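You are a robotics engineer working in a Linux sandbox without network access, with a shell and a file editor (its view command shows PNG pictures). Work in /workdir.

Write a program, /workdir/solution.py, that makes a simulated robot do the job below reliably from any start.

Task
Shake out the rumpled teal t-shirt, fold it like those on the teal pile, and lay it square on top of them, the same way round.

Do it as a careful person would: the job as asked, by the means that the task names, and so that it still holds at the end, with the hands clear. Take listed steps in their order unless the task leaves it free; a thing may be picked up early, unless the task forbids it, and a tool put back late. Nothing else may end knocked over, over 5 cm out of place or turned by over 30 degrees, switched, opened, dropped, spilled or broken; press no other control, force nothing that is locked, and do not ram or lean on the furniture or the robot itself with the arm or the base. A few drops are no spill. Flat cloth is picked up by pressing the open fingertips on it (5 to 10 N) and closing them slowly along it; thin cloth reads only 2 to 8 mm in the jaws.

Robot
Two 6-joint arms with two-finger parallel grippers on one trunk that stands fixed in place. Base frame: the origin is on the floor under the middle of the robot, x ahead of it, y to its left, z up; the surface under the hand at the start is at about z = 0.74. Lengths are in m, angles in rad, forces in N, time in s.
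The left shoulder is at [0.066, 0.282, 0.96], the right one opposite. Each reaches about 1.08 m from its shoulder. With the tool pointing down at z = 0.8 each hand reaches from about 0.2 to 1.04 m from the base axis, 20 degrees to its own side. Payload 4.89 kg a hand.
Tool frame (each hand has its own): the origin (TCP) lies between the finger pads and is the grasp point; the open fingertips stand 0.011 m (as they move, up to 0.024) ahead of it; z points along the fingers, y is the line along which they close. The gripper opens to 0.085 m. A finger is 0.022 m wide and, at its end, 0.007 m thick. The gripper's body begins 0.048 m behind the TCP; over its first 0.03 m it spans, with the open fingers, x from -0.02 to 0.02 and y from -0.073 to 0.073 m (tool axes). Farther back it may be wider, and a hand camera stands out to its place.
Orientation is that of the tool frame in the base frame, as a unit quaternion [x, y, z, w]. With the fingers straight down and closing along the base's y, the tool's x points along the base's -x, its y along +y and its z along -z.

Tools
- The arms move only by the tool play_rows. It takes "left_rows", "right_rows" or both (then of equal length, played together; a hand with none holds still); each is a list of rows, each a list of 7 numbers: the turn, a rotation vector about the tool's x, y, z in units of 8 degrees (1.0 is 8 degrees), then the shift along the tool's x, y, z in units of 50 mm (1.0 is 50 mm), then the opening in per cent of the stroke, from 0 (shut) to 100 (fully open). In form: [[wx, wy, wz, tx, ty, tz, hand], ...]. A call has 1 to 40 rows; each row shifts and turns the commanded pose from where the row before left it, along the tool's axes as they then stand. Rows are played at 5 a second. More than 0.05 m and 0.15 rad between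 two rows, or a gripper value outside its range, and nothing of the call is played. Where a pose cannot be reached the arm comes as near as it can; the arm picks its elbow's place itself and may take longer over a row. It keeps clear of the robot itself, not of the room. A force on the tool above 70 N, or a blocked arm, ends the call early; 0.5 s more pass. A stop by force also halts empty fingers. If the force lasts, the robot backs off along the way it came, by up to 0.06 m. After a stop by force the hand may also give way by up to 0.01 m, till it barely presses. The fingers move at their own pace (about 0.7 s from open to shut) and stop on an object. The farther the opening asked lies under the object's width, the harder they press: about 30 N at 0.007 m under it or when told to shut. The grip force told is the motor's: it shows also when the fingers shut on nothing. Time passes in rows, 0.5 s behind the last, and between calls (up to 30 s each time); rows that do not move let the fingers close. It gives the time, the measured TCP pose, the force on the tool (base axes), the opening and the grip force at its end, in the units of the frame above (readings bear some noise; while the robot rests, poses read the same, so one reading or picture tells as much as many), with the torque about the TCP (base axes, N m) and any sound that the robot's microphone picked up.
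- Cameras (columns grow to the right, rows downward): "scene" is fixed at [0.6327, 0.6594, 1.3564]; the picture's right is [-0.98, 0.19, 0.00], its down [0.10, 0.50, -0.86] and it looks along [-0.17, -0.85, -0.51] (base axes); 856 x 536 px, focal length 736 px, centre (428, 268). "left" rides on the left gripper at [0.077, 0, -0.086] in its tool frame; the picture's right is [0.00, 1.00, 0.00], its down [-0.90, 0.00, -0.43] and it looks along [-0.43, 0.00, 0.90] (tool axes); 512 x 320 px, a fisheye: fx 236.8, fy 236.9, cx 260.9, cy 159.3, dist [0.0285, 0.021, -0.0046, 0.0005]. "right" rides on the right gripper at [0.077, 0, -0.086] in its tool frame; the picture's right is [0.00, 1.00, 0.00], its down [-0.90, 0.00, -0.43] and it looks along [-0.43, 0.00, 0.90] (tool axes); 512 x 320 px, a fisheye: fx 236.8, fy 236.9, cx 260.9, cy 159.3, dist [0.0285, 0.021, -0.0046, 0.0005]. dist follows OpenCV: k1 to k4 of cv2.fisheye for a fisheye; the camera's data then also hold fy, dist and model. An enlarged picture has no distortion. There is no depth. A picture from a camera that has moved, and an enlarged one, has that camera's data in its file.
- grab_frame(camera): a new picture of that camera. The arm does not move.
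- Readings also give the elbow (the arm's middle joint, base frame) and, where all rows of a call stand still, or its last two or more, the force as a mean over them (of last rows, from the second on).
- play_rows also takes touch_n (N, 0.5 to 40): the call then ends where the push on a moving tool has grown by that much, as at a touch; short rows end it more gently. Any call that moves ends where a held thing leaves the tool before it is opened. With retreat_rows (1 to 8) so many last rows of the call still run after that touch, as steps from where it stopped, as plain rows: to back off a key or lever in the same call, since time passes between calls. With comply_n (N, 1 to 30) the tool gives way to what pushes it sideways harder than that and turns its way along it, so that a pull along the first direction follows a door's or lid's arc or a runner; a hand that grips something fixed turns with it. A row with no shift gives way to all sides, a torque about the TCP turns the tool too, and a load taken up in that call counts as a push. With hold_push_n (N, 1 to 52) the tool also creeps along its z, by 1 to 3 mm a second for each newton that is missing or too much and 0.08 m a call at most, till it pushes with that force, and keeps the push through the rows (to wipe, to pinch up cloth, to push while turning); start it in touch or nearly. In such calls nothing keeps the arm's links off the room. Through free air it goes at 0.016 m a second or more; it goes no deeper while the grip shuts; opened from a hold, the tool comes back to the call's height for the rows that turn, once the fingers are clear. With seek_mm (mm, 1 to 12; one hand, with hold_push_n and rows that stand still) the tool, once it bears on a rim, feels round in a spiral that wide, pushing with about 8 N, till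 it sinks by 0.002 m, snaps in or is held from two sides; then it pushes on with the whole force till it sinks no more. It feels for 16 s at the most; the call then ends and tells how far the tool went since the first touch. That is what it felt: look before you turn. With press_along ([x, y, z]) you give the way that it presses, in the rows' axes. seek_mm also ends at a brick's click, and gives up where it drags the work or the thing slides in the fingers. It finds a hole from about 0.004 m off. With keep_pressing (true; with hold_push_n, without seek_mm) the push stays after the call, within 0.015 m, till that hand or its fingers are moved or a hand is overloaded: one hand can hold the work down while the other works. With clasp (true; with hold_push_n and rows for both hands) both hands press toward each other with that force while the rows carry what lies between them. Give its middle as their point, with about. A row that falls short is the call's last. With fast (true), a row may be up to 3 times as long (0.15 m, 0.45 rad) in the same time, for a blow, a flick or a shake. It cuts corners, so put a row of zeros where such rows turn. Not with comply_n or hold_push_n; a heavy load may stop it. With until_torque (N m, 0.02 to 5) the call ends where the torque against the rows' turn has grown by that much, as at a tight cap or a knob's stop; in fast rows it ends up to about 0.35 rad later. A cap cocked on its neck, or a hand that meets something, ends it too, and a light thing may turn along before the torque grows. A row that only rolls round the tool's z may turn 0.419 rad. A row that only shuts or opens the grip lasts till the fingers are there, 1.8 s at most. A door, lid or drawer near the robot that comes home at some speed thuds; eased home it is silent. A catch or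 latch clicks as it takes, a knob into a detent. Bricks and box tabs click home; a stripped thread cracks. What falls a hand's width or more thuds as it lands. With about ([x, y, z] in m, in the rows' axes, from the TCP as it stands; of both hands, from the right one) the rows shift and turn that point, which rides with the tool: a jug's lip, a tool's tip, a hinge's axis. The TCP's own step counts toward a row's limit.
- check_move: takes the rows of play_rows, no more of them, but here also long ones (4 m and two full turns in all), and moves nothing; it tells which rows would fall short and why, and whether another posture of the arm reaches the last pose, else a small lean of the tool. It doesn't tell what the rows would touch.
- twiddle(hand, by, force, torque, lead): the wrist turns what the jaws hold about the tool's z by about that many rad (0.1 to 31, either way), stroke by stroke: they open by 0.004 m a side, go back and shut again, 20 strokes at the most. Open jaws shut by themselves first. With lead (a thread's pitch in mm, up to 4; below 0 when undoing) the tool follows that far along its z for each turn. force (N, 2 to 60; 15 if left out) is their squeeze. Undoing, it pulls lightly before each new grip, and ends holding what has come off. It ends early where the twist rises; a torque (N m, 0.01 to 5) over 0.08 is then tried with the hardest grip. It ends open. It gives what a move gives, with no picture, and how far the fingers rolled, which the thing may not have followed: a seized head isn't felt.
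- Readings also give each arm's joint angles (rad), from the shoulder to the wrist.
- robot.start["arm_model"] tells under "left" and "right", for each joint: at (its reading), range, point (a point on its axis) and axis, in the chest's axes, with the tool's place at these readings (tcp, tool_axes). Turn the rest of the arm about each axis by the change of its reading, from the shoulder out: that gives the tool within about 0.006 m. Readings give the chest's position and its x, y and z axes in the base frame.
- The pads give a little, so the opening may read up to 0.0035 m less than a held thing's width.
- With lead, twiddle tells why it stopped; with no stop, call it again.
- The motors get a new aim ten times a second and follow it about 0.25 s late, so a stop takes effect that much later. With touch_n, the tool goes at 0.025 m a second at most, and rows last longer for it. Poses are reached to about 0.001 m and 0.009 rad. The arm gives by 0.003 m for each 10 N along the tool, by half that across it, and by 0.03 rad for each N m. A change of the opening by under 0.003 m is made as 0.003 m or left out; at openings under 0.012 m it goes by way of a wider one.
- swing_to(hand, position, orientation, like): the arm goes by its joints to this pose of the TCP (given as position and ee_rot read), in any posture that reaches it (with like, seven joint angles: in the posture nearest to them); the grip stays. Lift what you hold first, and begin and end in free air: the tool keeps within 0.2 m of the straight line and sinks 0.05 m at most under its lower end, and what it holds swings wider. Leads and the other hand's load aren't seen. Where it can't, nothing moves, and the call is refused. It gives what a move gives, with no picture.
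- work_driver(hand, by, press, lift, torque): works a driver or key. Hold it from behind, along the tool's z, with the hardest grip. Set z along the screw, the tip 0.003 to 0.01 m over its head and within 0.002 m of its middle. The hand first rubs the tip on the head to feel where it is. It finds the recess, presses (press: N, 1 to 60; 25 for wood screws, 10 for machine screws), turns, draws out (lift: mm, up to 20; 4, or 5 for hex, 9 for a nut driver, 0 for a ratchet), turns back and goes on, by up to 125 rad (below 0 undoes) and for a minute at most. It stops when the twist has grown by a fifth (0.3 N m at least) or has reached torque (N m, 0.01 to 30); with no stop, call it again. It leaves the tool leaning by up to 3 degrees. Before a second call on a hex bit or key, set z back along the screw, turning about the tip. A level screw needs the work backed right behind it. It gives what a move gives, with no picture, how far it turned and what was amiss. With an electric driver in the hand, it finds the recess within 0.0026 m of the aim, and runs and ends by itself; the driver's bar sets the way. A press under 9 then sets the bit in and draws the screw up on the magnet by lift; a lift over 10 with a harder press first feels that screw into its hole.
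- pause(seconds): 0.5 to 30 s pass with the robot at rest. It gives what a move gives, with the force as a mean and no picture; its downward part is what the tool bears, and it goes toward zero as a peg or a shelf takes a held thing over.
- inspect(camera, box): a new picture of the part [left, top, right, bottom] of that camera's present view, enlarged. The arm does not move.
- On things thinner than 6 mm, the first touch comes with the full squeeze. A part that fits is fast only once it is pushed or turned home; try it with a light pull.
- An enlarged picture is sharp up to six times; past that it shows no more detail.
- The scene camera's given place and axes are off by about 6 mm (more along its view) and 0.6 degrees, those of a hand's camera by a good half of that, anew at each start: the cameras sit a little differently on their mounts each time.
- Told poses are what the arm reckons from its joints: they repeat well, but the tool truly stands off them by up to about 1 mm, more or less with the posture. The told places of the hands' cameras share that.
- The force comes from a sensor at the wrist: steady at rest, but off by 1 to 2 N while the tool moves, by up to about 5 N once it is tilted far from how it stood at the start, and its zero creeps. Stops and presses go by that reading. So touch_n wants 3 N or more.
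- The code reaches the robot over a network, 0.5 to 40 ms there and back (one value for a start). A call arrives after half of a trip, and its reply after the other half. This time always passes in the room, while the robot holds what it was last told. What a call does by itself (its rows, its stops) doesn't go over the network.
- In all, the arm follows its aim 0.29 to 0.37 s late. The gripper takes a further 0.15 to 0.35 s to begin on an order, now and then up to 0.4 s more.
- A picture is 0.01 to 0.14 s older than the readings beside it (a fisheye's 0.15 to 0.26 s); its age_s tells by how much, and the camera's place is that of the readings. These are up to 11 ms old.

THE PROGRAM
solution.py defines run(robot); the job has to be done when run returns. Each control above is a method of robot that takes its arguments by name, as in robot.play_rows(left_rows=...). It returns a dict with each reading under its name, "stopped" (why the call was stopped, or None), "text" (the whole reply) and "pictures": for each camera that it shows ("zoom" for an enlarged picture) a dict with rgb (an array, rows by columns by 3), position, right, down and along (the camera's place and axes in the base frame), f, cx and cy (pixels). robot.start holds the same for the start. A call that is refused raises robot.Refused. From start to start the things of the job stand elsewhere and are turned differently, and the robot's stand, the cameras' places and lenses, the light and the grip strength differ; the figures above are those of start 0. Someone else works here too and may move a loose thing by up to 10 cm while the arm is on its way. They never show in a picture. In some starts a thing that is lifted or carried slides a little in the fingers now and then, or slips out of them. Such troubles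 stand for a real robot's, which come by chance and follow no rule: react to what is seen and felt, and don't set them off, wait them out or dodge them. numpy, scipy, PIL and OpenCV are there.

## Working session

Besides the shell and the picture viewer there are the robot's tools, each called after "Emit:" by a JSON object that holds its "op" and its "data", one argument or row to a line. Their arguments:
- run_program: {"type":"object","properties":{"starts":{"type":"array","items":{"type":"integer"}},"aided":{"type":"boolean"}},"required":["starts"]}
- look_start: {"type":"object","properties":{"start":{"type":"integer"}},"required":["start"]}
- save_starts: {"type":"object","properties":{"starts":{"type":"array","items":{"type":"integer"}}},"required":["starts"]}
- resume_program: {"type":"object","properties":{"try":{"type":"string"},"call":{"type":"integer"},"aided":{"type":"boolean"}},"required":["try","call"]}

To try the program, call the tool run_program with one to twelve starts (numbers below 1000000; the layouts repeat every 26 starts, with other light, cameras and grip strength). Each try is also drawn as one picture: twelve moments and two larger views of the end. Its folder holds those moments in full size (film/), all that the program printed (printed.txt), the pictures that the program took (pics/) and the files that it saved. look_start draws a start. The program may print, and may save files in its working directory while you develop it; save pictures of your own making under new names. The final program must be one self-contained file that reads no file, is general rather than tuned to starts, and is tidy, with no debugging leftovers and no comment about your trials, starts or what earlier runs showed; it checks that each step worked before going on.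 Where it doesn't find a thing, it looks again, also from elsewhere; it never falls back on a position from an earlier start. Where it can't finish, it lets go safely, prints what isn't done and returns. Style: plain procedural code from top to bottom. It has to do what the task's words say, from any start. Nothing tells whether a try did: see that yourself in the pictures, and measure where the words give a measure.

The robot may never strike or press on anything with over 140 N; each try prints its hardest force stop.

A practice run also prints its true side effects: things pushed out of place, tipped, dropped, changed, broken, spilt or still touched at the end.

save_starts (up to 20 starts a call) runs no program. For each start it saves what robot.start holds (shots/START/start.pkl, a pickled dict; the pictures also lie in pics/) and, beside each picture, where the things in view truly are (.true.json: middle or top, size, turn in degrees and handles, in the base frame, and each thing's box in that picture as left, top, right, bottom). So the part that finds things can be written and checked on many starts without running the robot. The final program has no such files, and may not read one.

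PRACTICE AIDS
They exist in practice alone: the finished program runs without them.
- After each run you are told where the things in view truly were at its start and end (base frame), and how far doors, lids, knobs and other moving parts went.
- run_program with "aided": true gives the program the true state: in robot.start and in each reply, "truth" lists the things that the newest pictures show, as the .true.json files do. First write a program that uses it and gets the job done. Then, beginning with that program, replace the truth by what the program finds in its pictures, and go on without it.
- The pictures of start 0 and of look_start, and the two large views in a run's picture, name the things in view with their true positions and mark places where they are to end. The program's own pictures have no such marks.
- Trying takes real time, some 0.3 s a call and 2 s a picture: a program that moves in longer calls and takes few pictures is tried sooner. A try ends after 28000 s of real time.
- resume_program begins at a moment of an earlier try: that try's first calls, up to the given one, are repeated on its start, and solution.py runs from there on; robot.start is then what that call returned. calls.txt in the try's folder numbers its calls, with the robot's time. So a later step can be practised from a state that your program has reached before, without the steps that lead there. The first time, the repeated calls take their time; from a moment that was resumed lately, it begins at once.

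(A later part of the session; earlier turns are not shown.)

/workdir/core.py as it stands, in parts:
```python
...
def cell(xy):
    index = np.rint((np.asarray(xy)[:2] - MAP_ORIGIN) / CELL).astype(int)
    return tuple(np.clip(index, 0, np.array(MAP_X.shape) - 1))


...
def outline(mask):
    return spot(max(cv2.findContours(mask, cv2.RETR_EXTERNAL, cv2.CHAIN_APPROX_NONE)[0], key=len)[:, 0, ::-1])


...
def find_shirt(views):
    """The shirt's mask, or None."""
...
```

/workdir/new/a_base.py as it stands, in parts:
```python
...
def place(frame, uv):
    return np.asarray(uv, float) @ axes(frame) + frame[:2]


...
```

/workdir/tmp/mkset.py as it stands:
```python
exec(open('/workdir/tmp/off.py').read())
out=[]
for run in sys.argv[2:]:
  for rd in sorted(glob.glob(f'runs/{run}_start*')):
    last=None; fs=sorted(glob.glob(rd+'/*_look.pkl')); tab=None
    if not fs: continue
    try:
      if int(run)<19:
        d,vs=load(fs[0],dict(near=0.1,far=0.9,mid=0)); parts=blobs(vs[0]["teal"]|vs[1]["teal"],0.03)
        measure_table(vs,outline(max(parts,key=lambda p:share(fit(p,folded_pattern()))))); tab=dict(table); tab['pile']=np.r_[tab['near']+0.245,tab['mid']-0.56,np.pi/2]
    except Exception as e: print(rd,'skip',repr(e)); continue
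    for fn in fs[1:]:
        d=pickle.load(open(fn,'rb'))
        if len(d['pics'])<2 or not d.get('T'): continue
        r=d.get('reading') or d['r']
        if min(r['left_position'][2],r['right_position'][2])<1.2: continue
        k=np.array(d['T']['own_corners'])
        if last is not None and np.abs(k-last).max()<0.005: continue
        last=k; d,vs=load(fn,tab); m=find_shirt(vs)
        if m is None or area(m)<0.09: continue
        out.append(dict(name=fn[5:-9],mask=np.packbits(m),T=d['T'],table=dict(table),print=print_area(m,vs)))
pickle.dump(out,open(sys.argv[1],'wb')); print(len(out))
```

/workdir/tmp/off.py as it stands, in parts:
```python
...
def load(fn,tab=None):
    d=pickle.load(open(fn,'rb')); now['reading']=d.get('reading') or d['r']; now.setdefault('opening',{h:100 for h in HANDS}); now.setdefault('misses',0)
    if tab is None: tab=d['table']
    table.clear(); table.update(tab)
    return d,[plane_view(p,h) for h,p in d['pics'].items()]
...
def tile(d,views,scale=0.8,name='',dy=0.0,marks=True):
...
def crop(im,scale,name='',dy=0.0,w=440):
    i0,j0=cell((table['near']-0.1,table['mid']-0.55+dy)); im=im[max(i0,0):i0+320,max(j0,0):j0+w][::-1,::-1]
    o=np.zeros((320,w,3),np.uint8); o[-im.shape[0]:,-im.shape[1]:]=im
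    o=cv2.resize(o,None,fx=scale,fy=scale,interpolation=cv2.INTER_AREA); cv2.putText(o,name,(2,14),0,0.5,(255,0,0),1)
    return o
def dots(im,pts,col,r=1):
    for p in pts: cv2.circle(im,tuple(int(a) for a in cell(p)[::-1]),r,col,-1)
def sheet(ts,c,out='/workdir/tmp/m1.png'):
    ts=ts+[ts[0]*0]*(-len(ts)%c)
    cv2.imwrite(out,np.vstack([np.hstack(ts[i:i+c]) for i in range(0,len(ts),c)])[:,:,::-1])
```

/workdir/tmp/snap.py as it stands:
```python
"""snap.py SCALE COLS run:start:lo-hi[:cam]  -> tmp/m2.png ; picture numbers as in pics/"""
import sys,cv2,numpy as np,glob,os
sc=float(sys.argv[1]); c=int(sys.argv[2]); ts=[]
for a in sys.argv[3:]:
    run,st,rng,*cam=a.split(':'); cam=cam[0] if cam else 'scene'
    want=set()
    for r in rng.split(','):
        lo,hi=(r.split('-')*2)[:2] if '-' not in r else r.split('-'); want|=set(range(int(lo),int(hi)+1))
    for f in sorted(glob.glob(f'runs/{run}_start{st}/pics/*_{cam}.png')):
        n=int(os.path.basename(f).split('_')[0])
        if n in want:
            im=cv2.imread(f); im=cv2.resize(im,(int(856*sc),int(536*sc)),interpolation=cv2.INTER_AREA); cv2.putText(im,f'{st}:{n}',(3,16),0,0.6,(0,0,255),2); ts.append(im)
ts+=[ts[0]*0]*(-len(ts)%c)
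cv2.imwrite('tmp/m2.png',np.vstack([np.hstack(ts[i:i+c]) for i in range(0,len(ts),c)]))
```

```bash
cd /workdir; python3 - <<'E'
import re,glob,collections
D=collections.defaultdict(list)
for f in sorted(glob.glob('runs/0[12][019]_start*/log.txt')):
    if f[5:8] not in('019','020','021'): continue
    L=[l for l in open(f)]
    for i,l in enumerate(L):
        m=re.match(r'\s*(\d+) pinch<(\w+)\[10\].*\| l \[.*?\] F\[(.*?)\] w([\d.]+) \| r \[.*?\] F\[(.*?)\] w([\d.]+)',l)
        if not m: continue
        hs=next(x for x in L[i::-1] if x.startswith('   pinch'))
        nx=[x for x in L[i+1:i+14] if re.match(r'\s*\d+ \w+<',x)][:2]
        lost=any('left the tool' in x or 'slipped' in x for x in L[i+1:i+12])
        for h,F,w,k in (('left',m[3],m[4],0),('right',m[5],m[6],1)):
            if h in hs:
                D[m[2],h].append('%.1f/%d%s'%(float(w)*1e3,float(F.split(',')[2]),'!' if lost else ''))
for k,v in D.items(): print(k,' '.join(v))
E
python3 - <<'E'
exec(open('/workdir/tmp/off.py').read())
ts=[]
for fn,pts in (('runs/021_start29/080_look.pkl',[(0.565,-0.125),(0.806,-0.133)]),('runs/021_start48/131_look.pkl',[(0.513,-0.418),(0.726,-0.398)]),('runs/021_start35/080_look.pkl',[(0.458,-0.154),(0.683,-0.148)])):
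    d,vs=load('/workdir/'+fn); im=tile(d,vs[1:],marks=True); im=np.uint8(np.clip((im.astype(float)-50)*1.9,0,255))
    dots(im,pts,(255,0,0),1); dots(im,[np.array(p)+[0,0.032] for p in pts],(255,255,0),1)
    c=np.mean(pts,0); i,j=cell(c+[-0.18,-0.08]); ts.append(cv2.resize(im[i:i+144,j:j+144][::-1,::-1],None,fx=4,fy=4,interpolation=cv2.INTER_CUBIC))
sheet(ts,3)
E
```

```text
('next_step', 'left') 22.3/16 3.6/6 7.2/12 3.2/4 8.0/18 10.0/16 3.6/6 6.4/18 2.8/18 9.7/22 4.0/4 7.2/13 4.7/3 5.5/11 8.8/19 4.8/7 6.0/9 8.3/18 3.2/4 4.8/6 6.0/13 3.6/7 11.5/18 3.2/18 6.8/14 3.4/5 4.9/7 4.2/6 6.5/13 3.4/6 6.5/15 6.5/13 2.9/5 2.4/3 2.9/9 2.9/7 3.2/4 6.6/11 6.2/5 4.3/5 3.5/4 3.9/4 6.4/9
('spread_by_corners', 'right') 3.6/3 3.6/7 4.4/5 5.5/16 2.7/4 4.8/4 4.0/8 3.9/4 3.7/6 3.2/8 4.0/9 4.0/10 3.6/7 6.8/11 4.7/10 3.6/8 4.0/10 3.6/9 3.6/5 3.6/7 4.1/7 5.3/6 4.0/4 4.4/2 5.3/7 3.7/5 5.3/5 4.6/5 3.4/9 3.4/7 3.4/9 6.1/10 3.4/4 3.6/5 3.6/8 3.2/13 5.3/10 4.3/14 7.9/9 4.0/8 4.3/6 5.5/7 4.3/12 4.3/4 4.7/7 4.0/7 0.0/10 0.0/10 4.8/13! 2.8/7
('spread_by_corners', 'left') 3.2/10 3.2/9 4.4/8 4.8/8 4.7/10 5.0/19 4.3/10 4.0/8 2.8/7 3.6/6 4.0/6 4.1/4 1.5/10 3.6/13 3.7/5 4.2/9 4.6/8 4.9/10 3.0/8 4.6/8 3.2/15 3.6/7 3.2/7 4.3/8 4.3/5 4.0/7 4.8/10
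('spread_by_shoulders', 'left') 3.2/3 4.3/10 2.5/4 3.6/5 2.5/4 4.4/4 2.7/7 4.8/4 3.2/4 3.2/4 2.4/7 2.4/5 3.2/5 3.6/5 3.7/3 3.9/5 3.7/4 3.9/7 3.9/4 3.9/5 4.8/4 3.7/5 3.2/5 4.0/7 2.9/2 3.6/4 4.4/5 2.4/3 2.0/3 3.2/3! 6.8/3 4.4/5 2.7/4 2.4/7 3.7/3 3.9/8 2.3/4 1.9/5 3.0/5 4.2/5 2.3/2 3.4/9 2.3/4 2.7/9 5.7/5 4.6/5 2.9/5 3.6/5 4.3/0 2.3/6 2.8/7 4.4/6 3.2/5 4.8/6
('spread_by_shoulders', 'right') 3.2/4 2.5/2 3.2/3 3.6/5 4.4/3 2.4/5 2.4/3 2.0/4 5.3/3 5.3/3 3.2/4 3.2/7 2.9/6 0.0/3 3.6/4 3.6/8 5.3/5! 4.1/4 2.7/3 4.8/3 2.7/3 2.3/5 4.6/3 4.6/3 6.8/4 2.2/4 4.3/1 3.2/4 4.0/5
('turn_over', 'left') 4.0/5 3.6/5 3.6/5 4.3/7 3.2/4 3.2/5 4.0/7 3.7/8 4.8/5 4.2/4 4.2/5 3.4/5 4.3/5 3.6/4 3.9/4 3.9/4 3.9/5 3.5/4 4.8/4 4.4/6 4.4/6
('turn_over', 'right') 3.6/7 4.0/5 4.3/5 4.0/7 4.4/6 4.0/4 3.2/7 4.4/5 4.8/6 4.6/6 4.9/5 4.2/6 4.7/6 4.3/5 3.9/5 3.9/5 4.3/4 3.9/5 4.4/4 4.0/4 4.0/4
('next_step', 'right') 3.2/3 4.4/5 3.2/5 6.5/10 3.6/5 4.0/7 4.8/7 2.4/2 25.3/9 2.7/4 4.2/5 5.3/3 2.9/5 4.0/3 2.9/3 3.1/5 6.0/7 3.2/13
('fold_near_side', 'left') 2.2/5 2.9/5 2.7/7 2.1/8 4.2/5 2.9/6 4.0/7
('fold_near_side', 'right') 2.5/6 3.6/5 3.6/4 3.2/4 2.7/4 4.3/7 4.4/6
('fold_collar_over', 'left') 4.4/5 1.6/7 2.8/7 0.8/8 4.0/8 1.2/9!
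('fold_collar_over', 'right') 4.7/7 3.6/6 3.7/7 5.7/5 6.1/7 3.6/6!
('draw_onto_pile', 'left') 7.6/13
('draw_onto_pile', 'right') 7.6/9
```

View /workdir/tmp/m1.png

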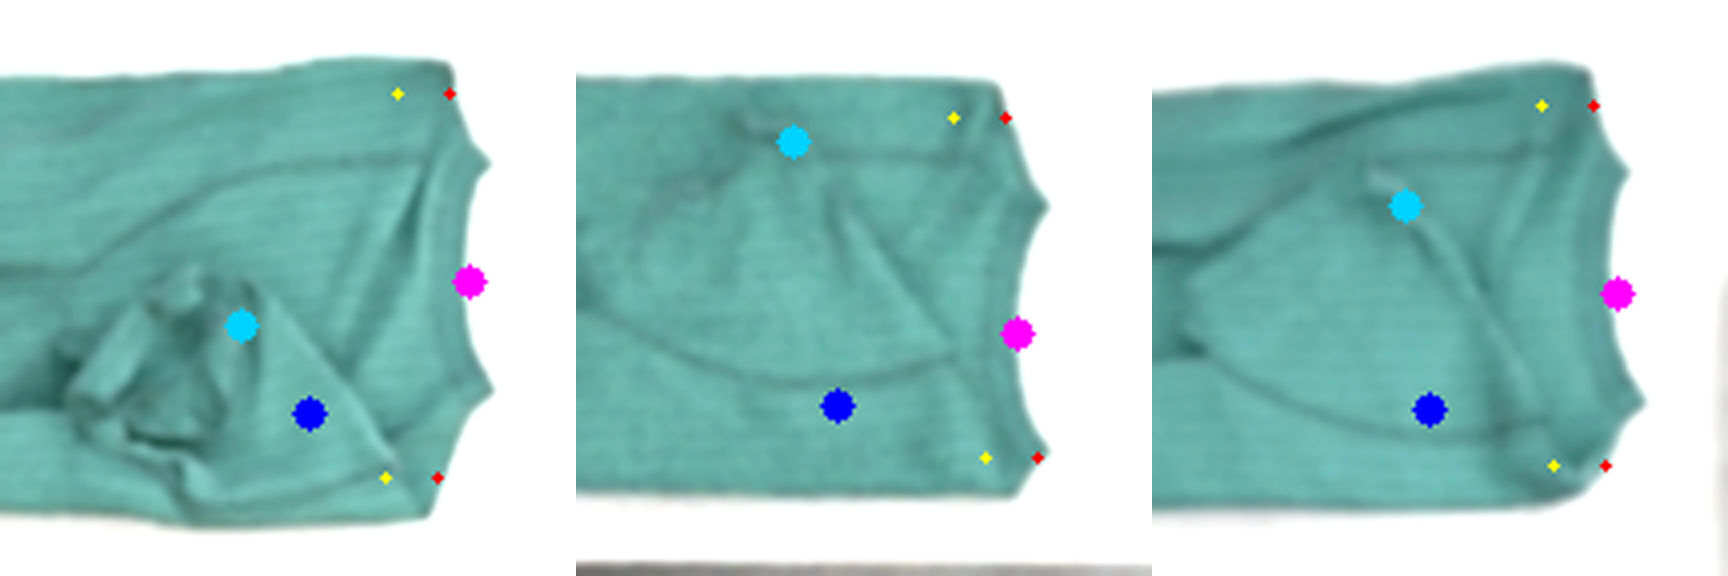

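```bash
cd /workdir; sed -n '/== fold_near_side/,/== fold_collar/p' runs/021_start29/log.txt | cut -c1-200 | head -12; python3 tmp/snap.py 0.75 3 021:29:87,92,97 021:35:85,90,95
```

```text
== fold_near_side 72 []
   pinch {'right': ([0.532, 0.01], 0), 'left': ([0.62, 0.482], 0)}
 73 pinch<fold_near_side[4] t=138.0 R1198 | l [0.622, 0.483, 0.833] F[0.5, 0.1, 0.3] w0.0388 | r [0.535, 0.007, 0.832] F[0.6, 0.1, 0.0] w0.0388
 74 pinch<fold_near_side[10] t=141.4 R1288 | l [0.64, 0.482, 0.766] F[-1.8, -0.3, 5.9] w0.0042 | r [0.552, 0.01, 0.767] F[-1.1, 0.6, 4.5] w0.0027
   yaws [90, 90]
 75 fold_near_side<next_step[20] t=146.3 R1434 | l [0.635, 0.482, 0.776] F[-0.3, -0.7, -1.0] w0.0042 | r [0.699, 0.006, 0.776] F[1.7, -0.4, 0.6] w0.0027
 77 release<fold_near_side[7] t=148.8 R1502 | l [0.675, 0.483, 0.856] F[-0.8, -0.8, -1.5] w0.0251 | r [0.739, 0.005, 0.856] F[1.3, 0.3, 0.4] w0.0255
-> both sides in
 78 look<next_step[4] t=150.8 R1516 | l [0.603, 0.4, 1.321] F[0.2, -0.5, 0.0] w0.0851 | r [0.6, -0.041, 1.321] F[0.2, 0.4, -0.4] w0.0851
      T 80 [[0.608, 0.502, 0.751], [0.739, 0.495, 0.746], [0.604, -0.046, 0.748], [0.66, -0.003, 0.769]] [0.687, -0.145, 0.742] 0.52
   fit folded [ 0.736 -0.383  1.571] 0.89
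   print_area 0.0
```

View /workdir/tmp/m2.png

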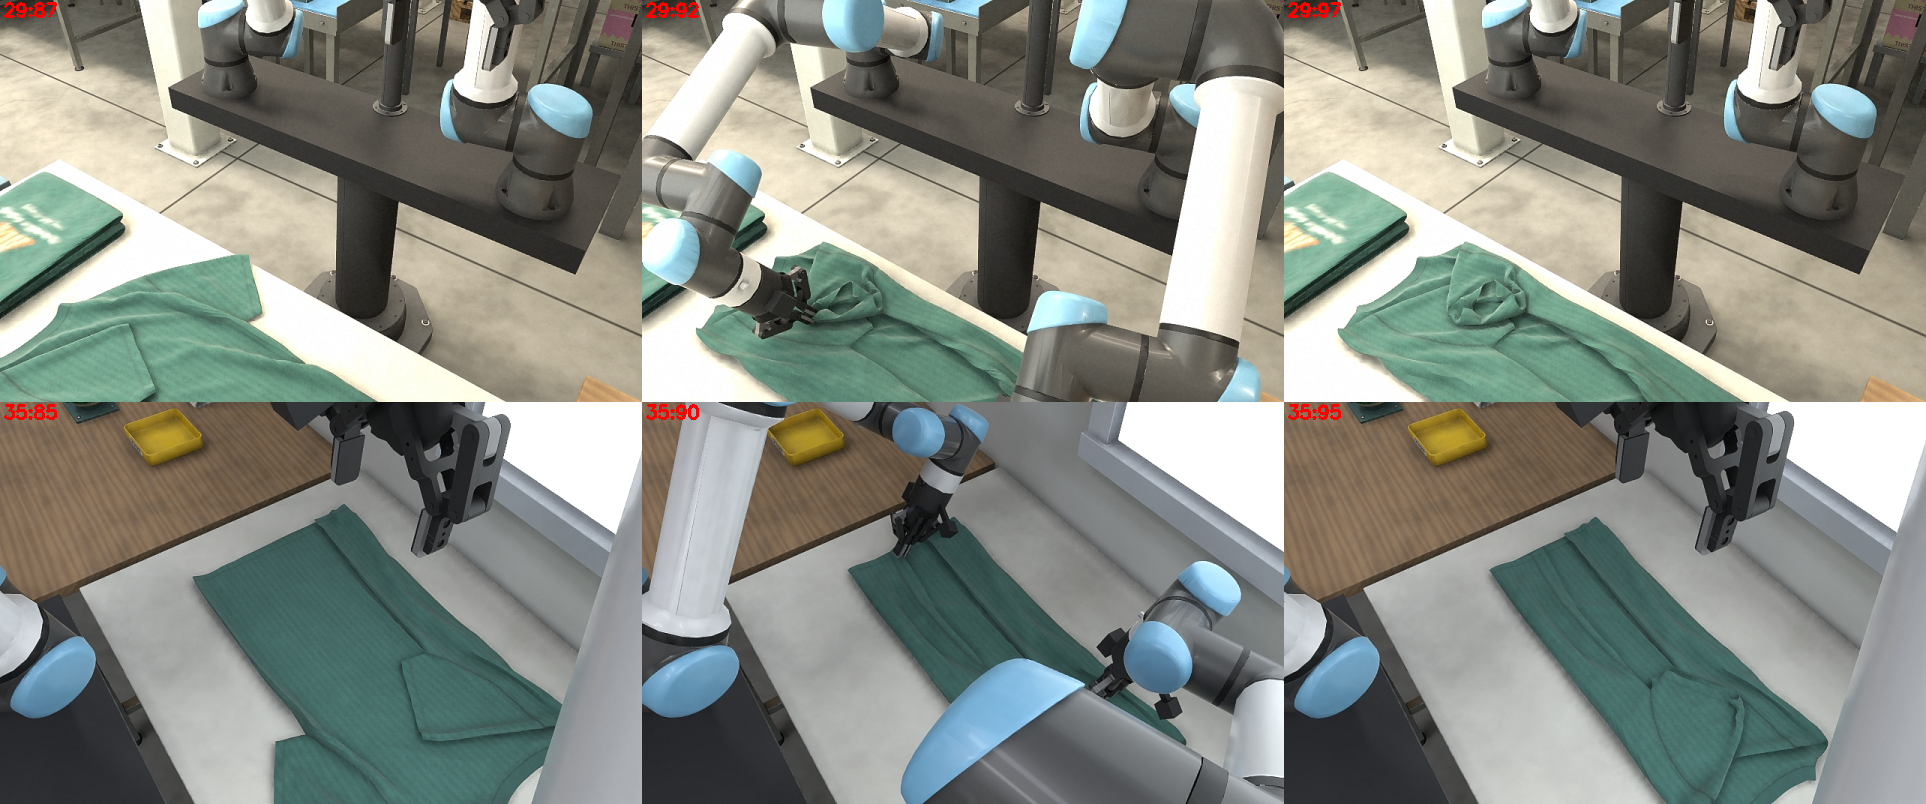

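```bash
cd /workdir; python3 tmp/mkset.py tmp/set2.pkl 021 & python3 - <<'E'
exec(open('/workdir/tmp/off.py').read())
ts=[]
for fn,fr in (('runs/021_start29/086_look.pkl',[0.68436684,-0.159883,0.01458808]),('runs/021_start35/086_look.pkl',[0.56809138,-0.17377356,0.02138242])):
    d,vs=load('/workdir/'+fn); fr=np.array(fr); print(d['T'])
    m=find_shirt(vs)
    for sub in (vs[:1],vs[1:]):
        im=tile(d,sub); dots(im,outline(m)[::2],(0,0,255),0)
        for u in (-0.075,0.075): dots(im,[place(fr,(u,v)) for v in np.arange(0.33,0.66,0.02)],(255,0,0),0)
        ts.append(crop(im,1.6,fn[9:20]))
sheet(ts,2)
E
wait
```

```text
{'name': 'teal t-shirt', 'centre': [0.73, 0.055, 0.76], 'corners': [[0.604, -0.101, 0.777], [0.869, -0.059, 0.745], [0.88, 0.321, 0.742], [0.623, 0.337, 0.745]], 'top_z': 0.83, 'own_corners': [[0.688, 0.323, 0.751], [0.82, 0.306, 0.746], [0.655, 0.001, 0.765], [0.723, -0.046, 0.757]], 'lies_open': 0.33, 'neck': [0.731, 0.058, 0.78]}
{'name': 'teal t-shirt', 'centre': [0.556, 0.164, 0.758], 'corners': [[0.422, 0.38, 0.746], [0.426, 0.015, 0.759], [0.697, 0.027, 0.749], [0.691, 0.39, 0.742]], 'top_z': 0.836, 'own_corners': [[0.514, 0.371, 0.75], [0.616, 0.384, 0.746], [0.491, 0.184, 0.768], [0.576, 0.114, 0.754]], 'lies_open': 0.3, 'neck': [0.556, 0.214, 0.823]}
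47
```

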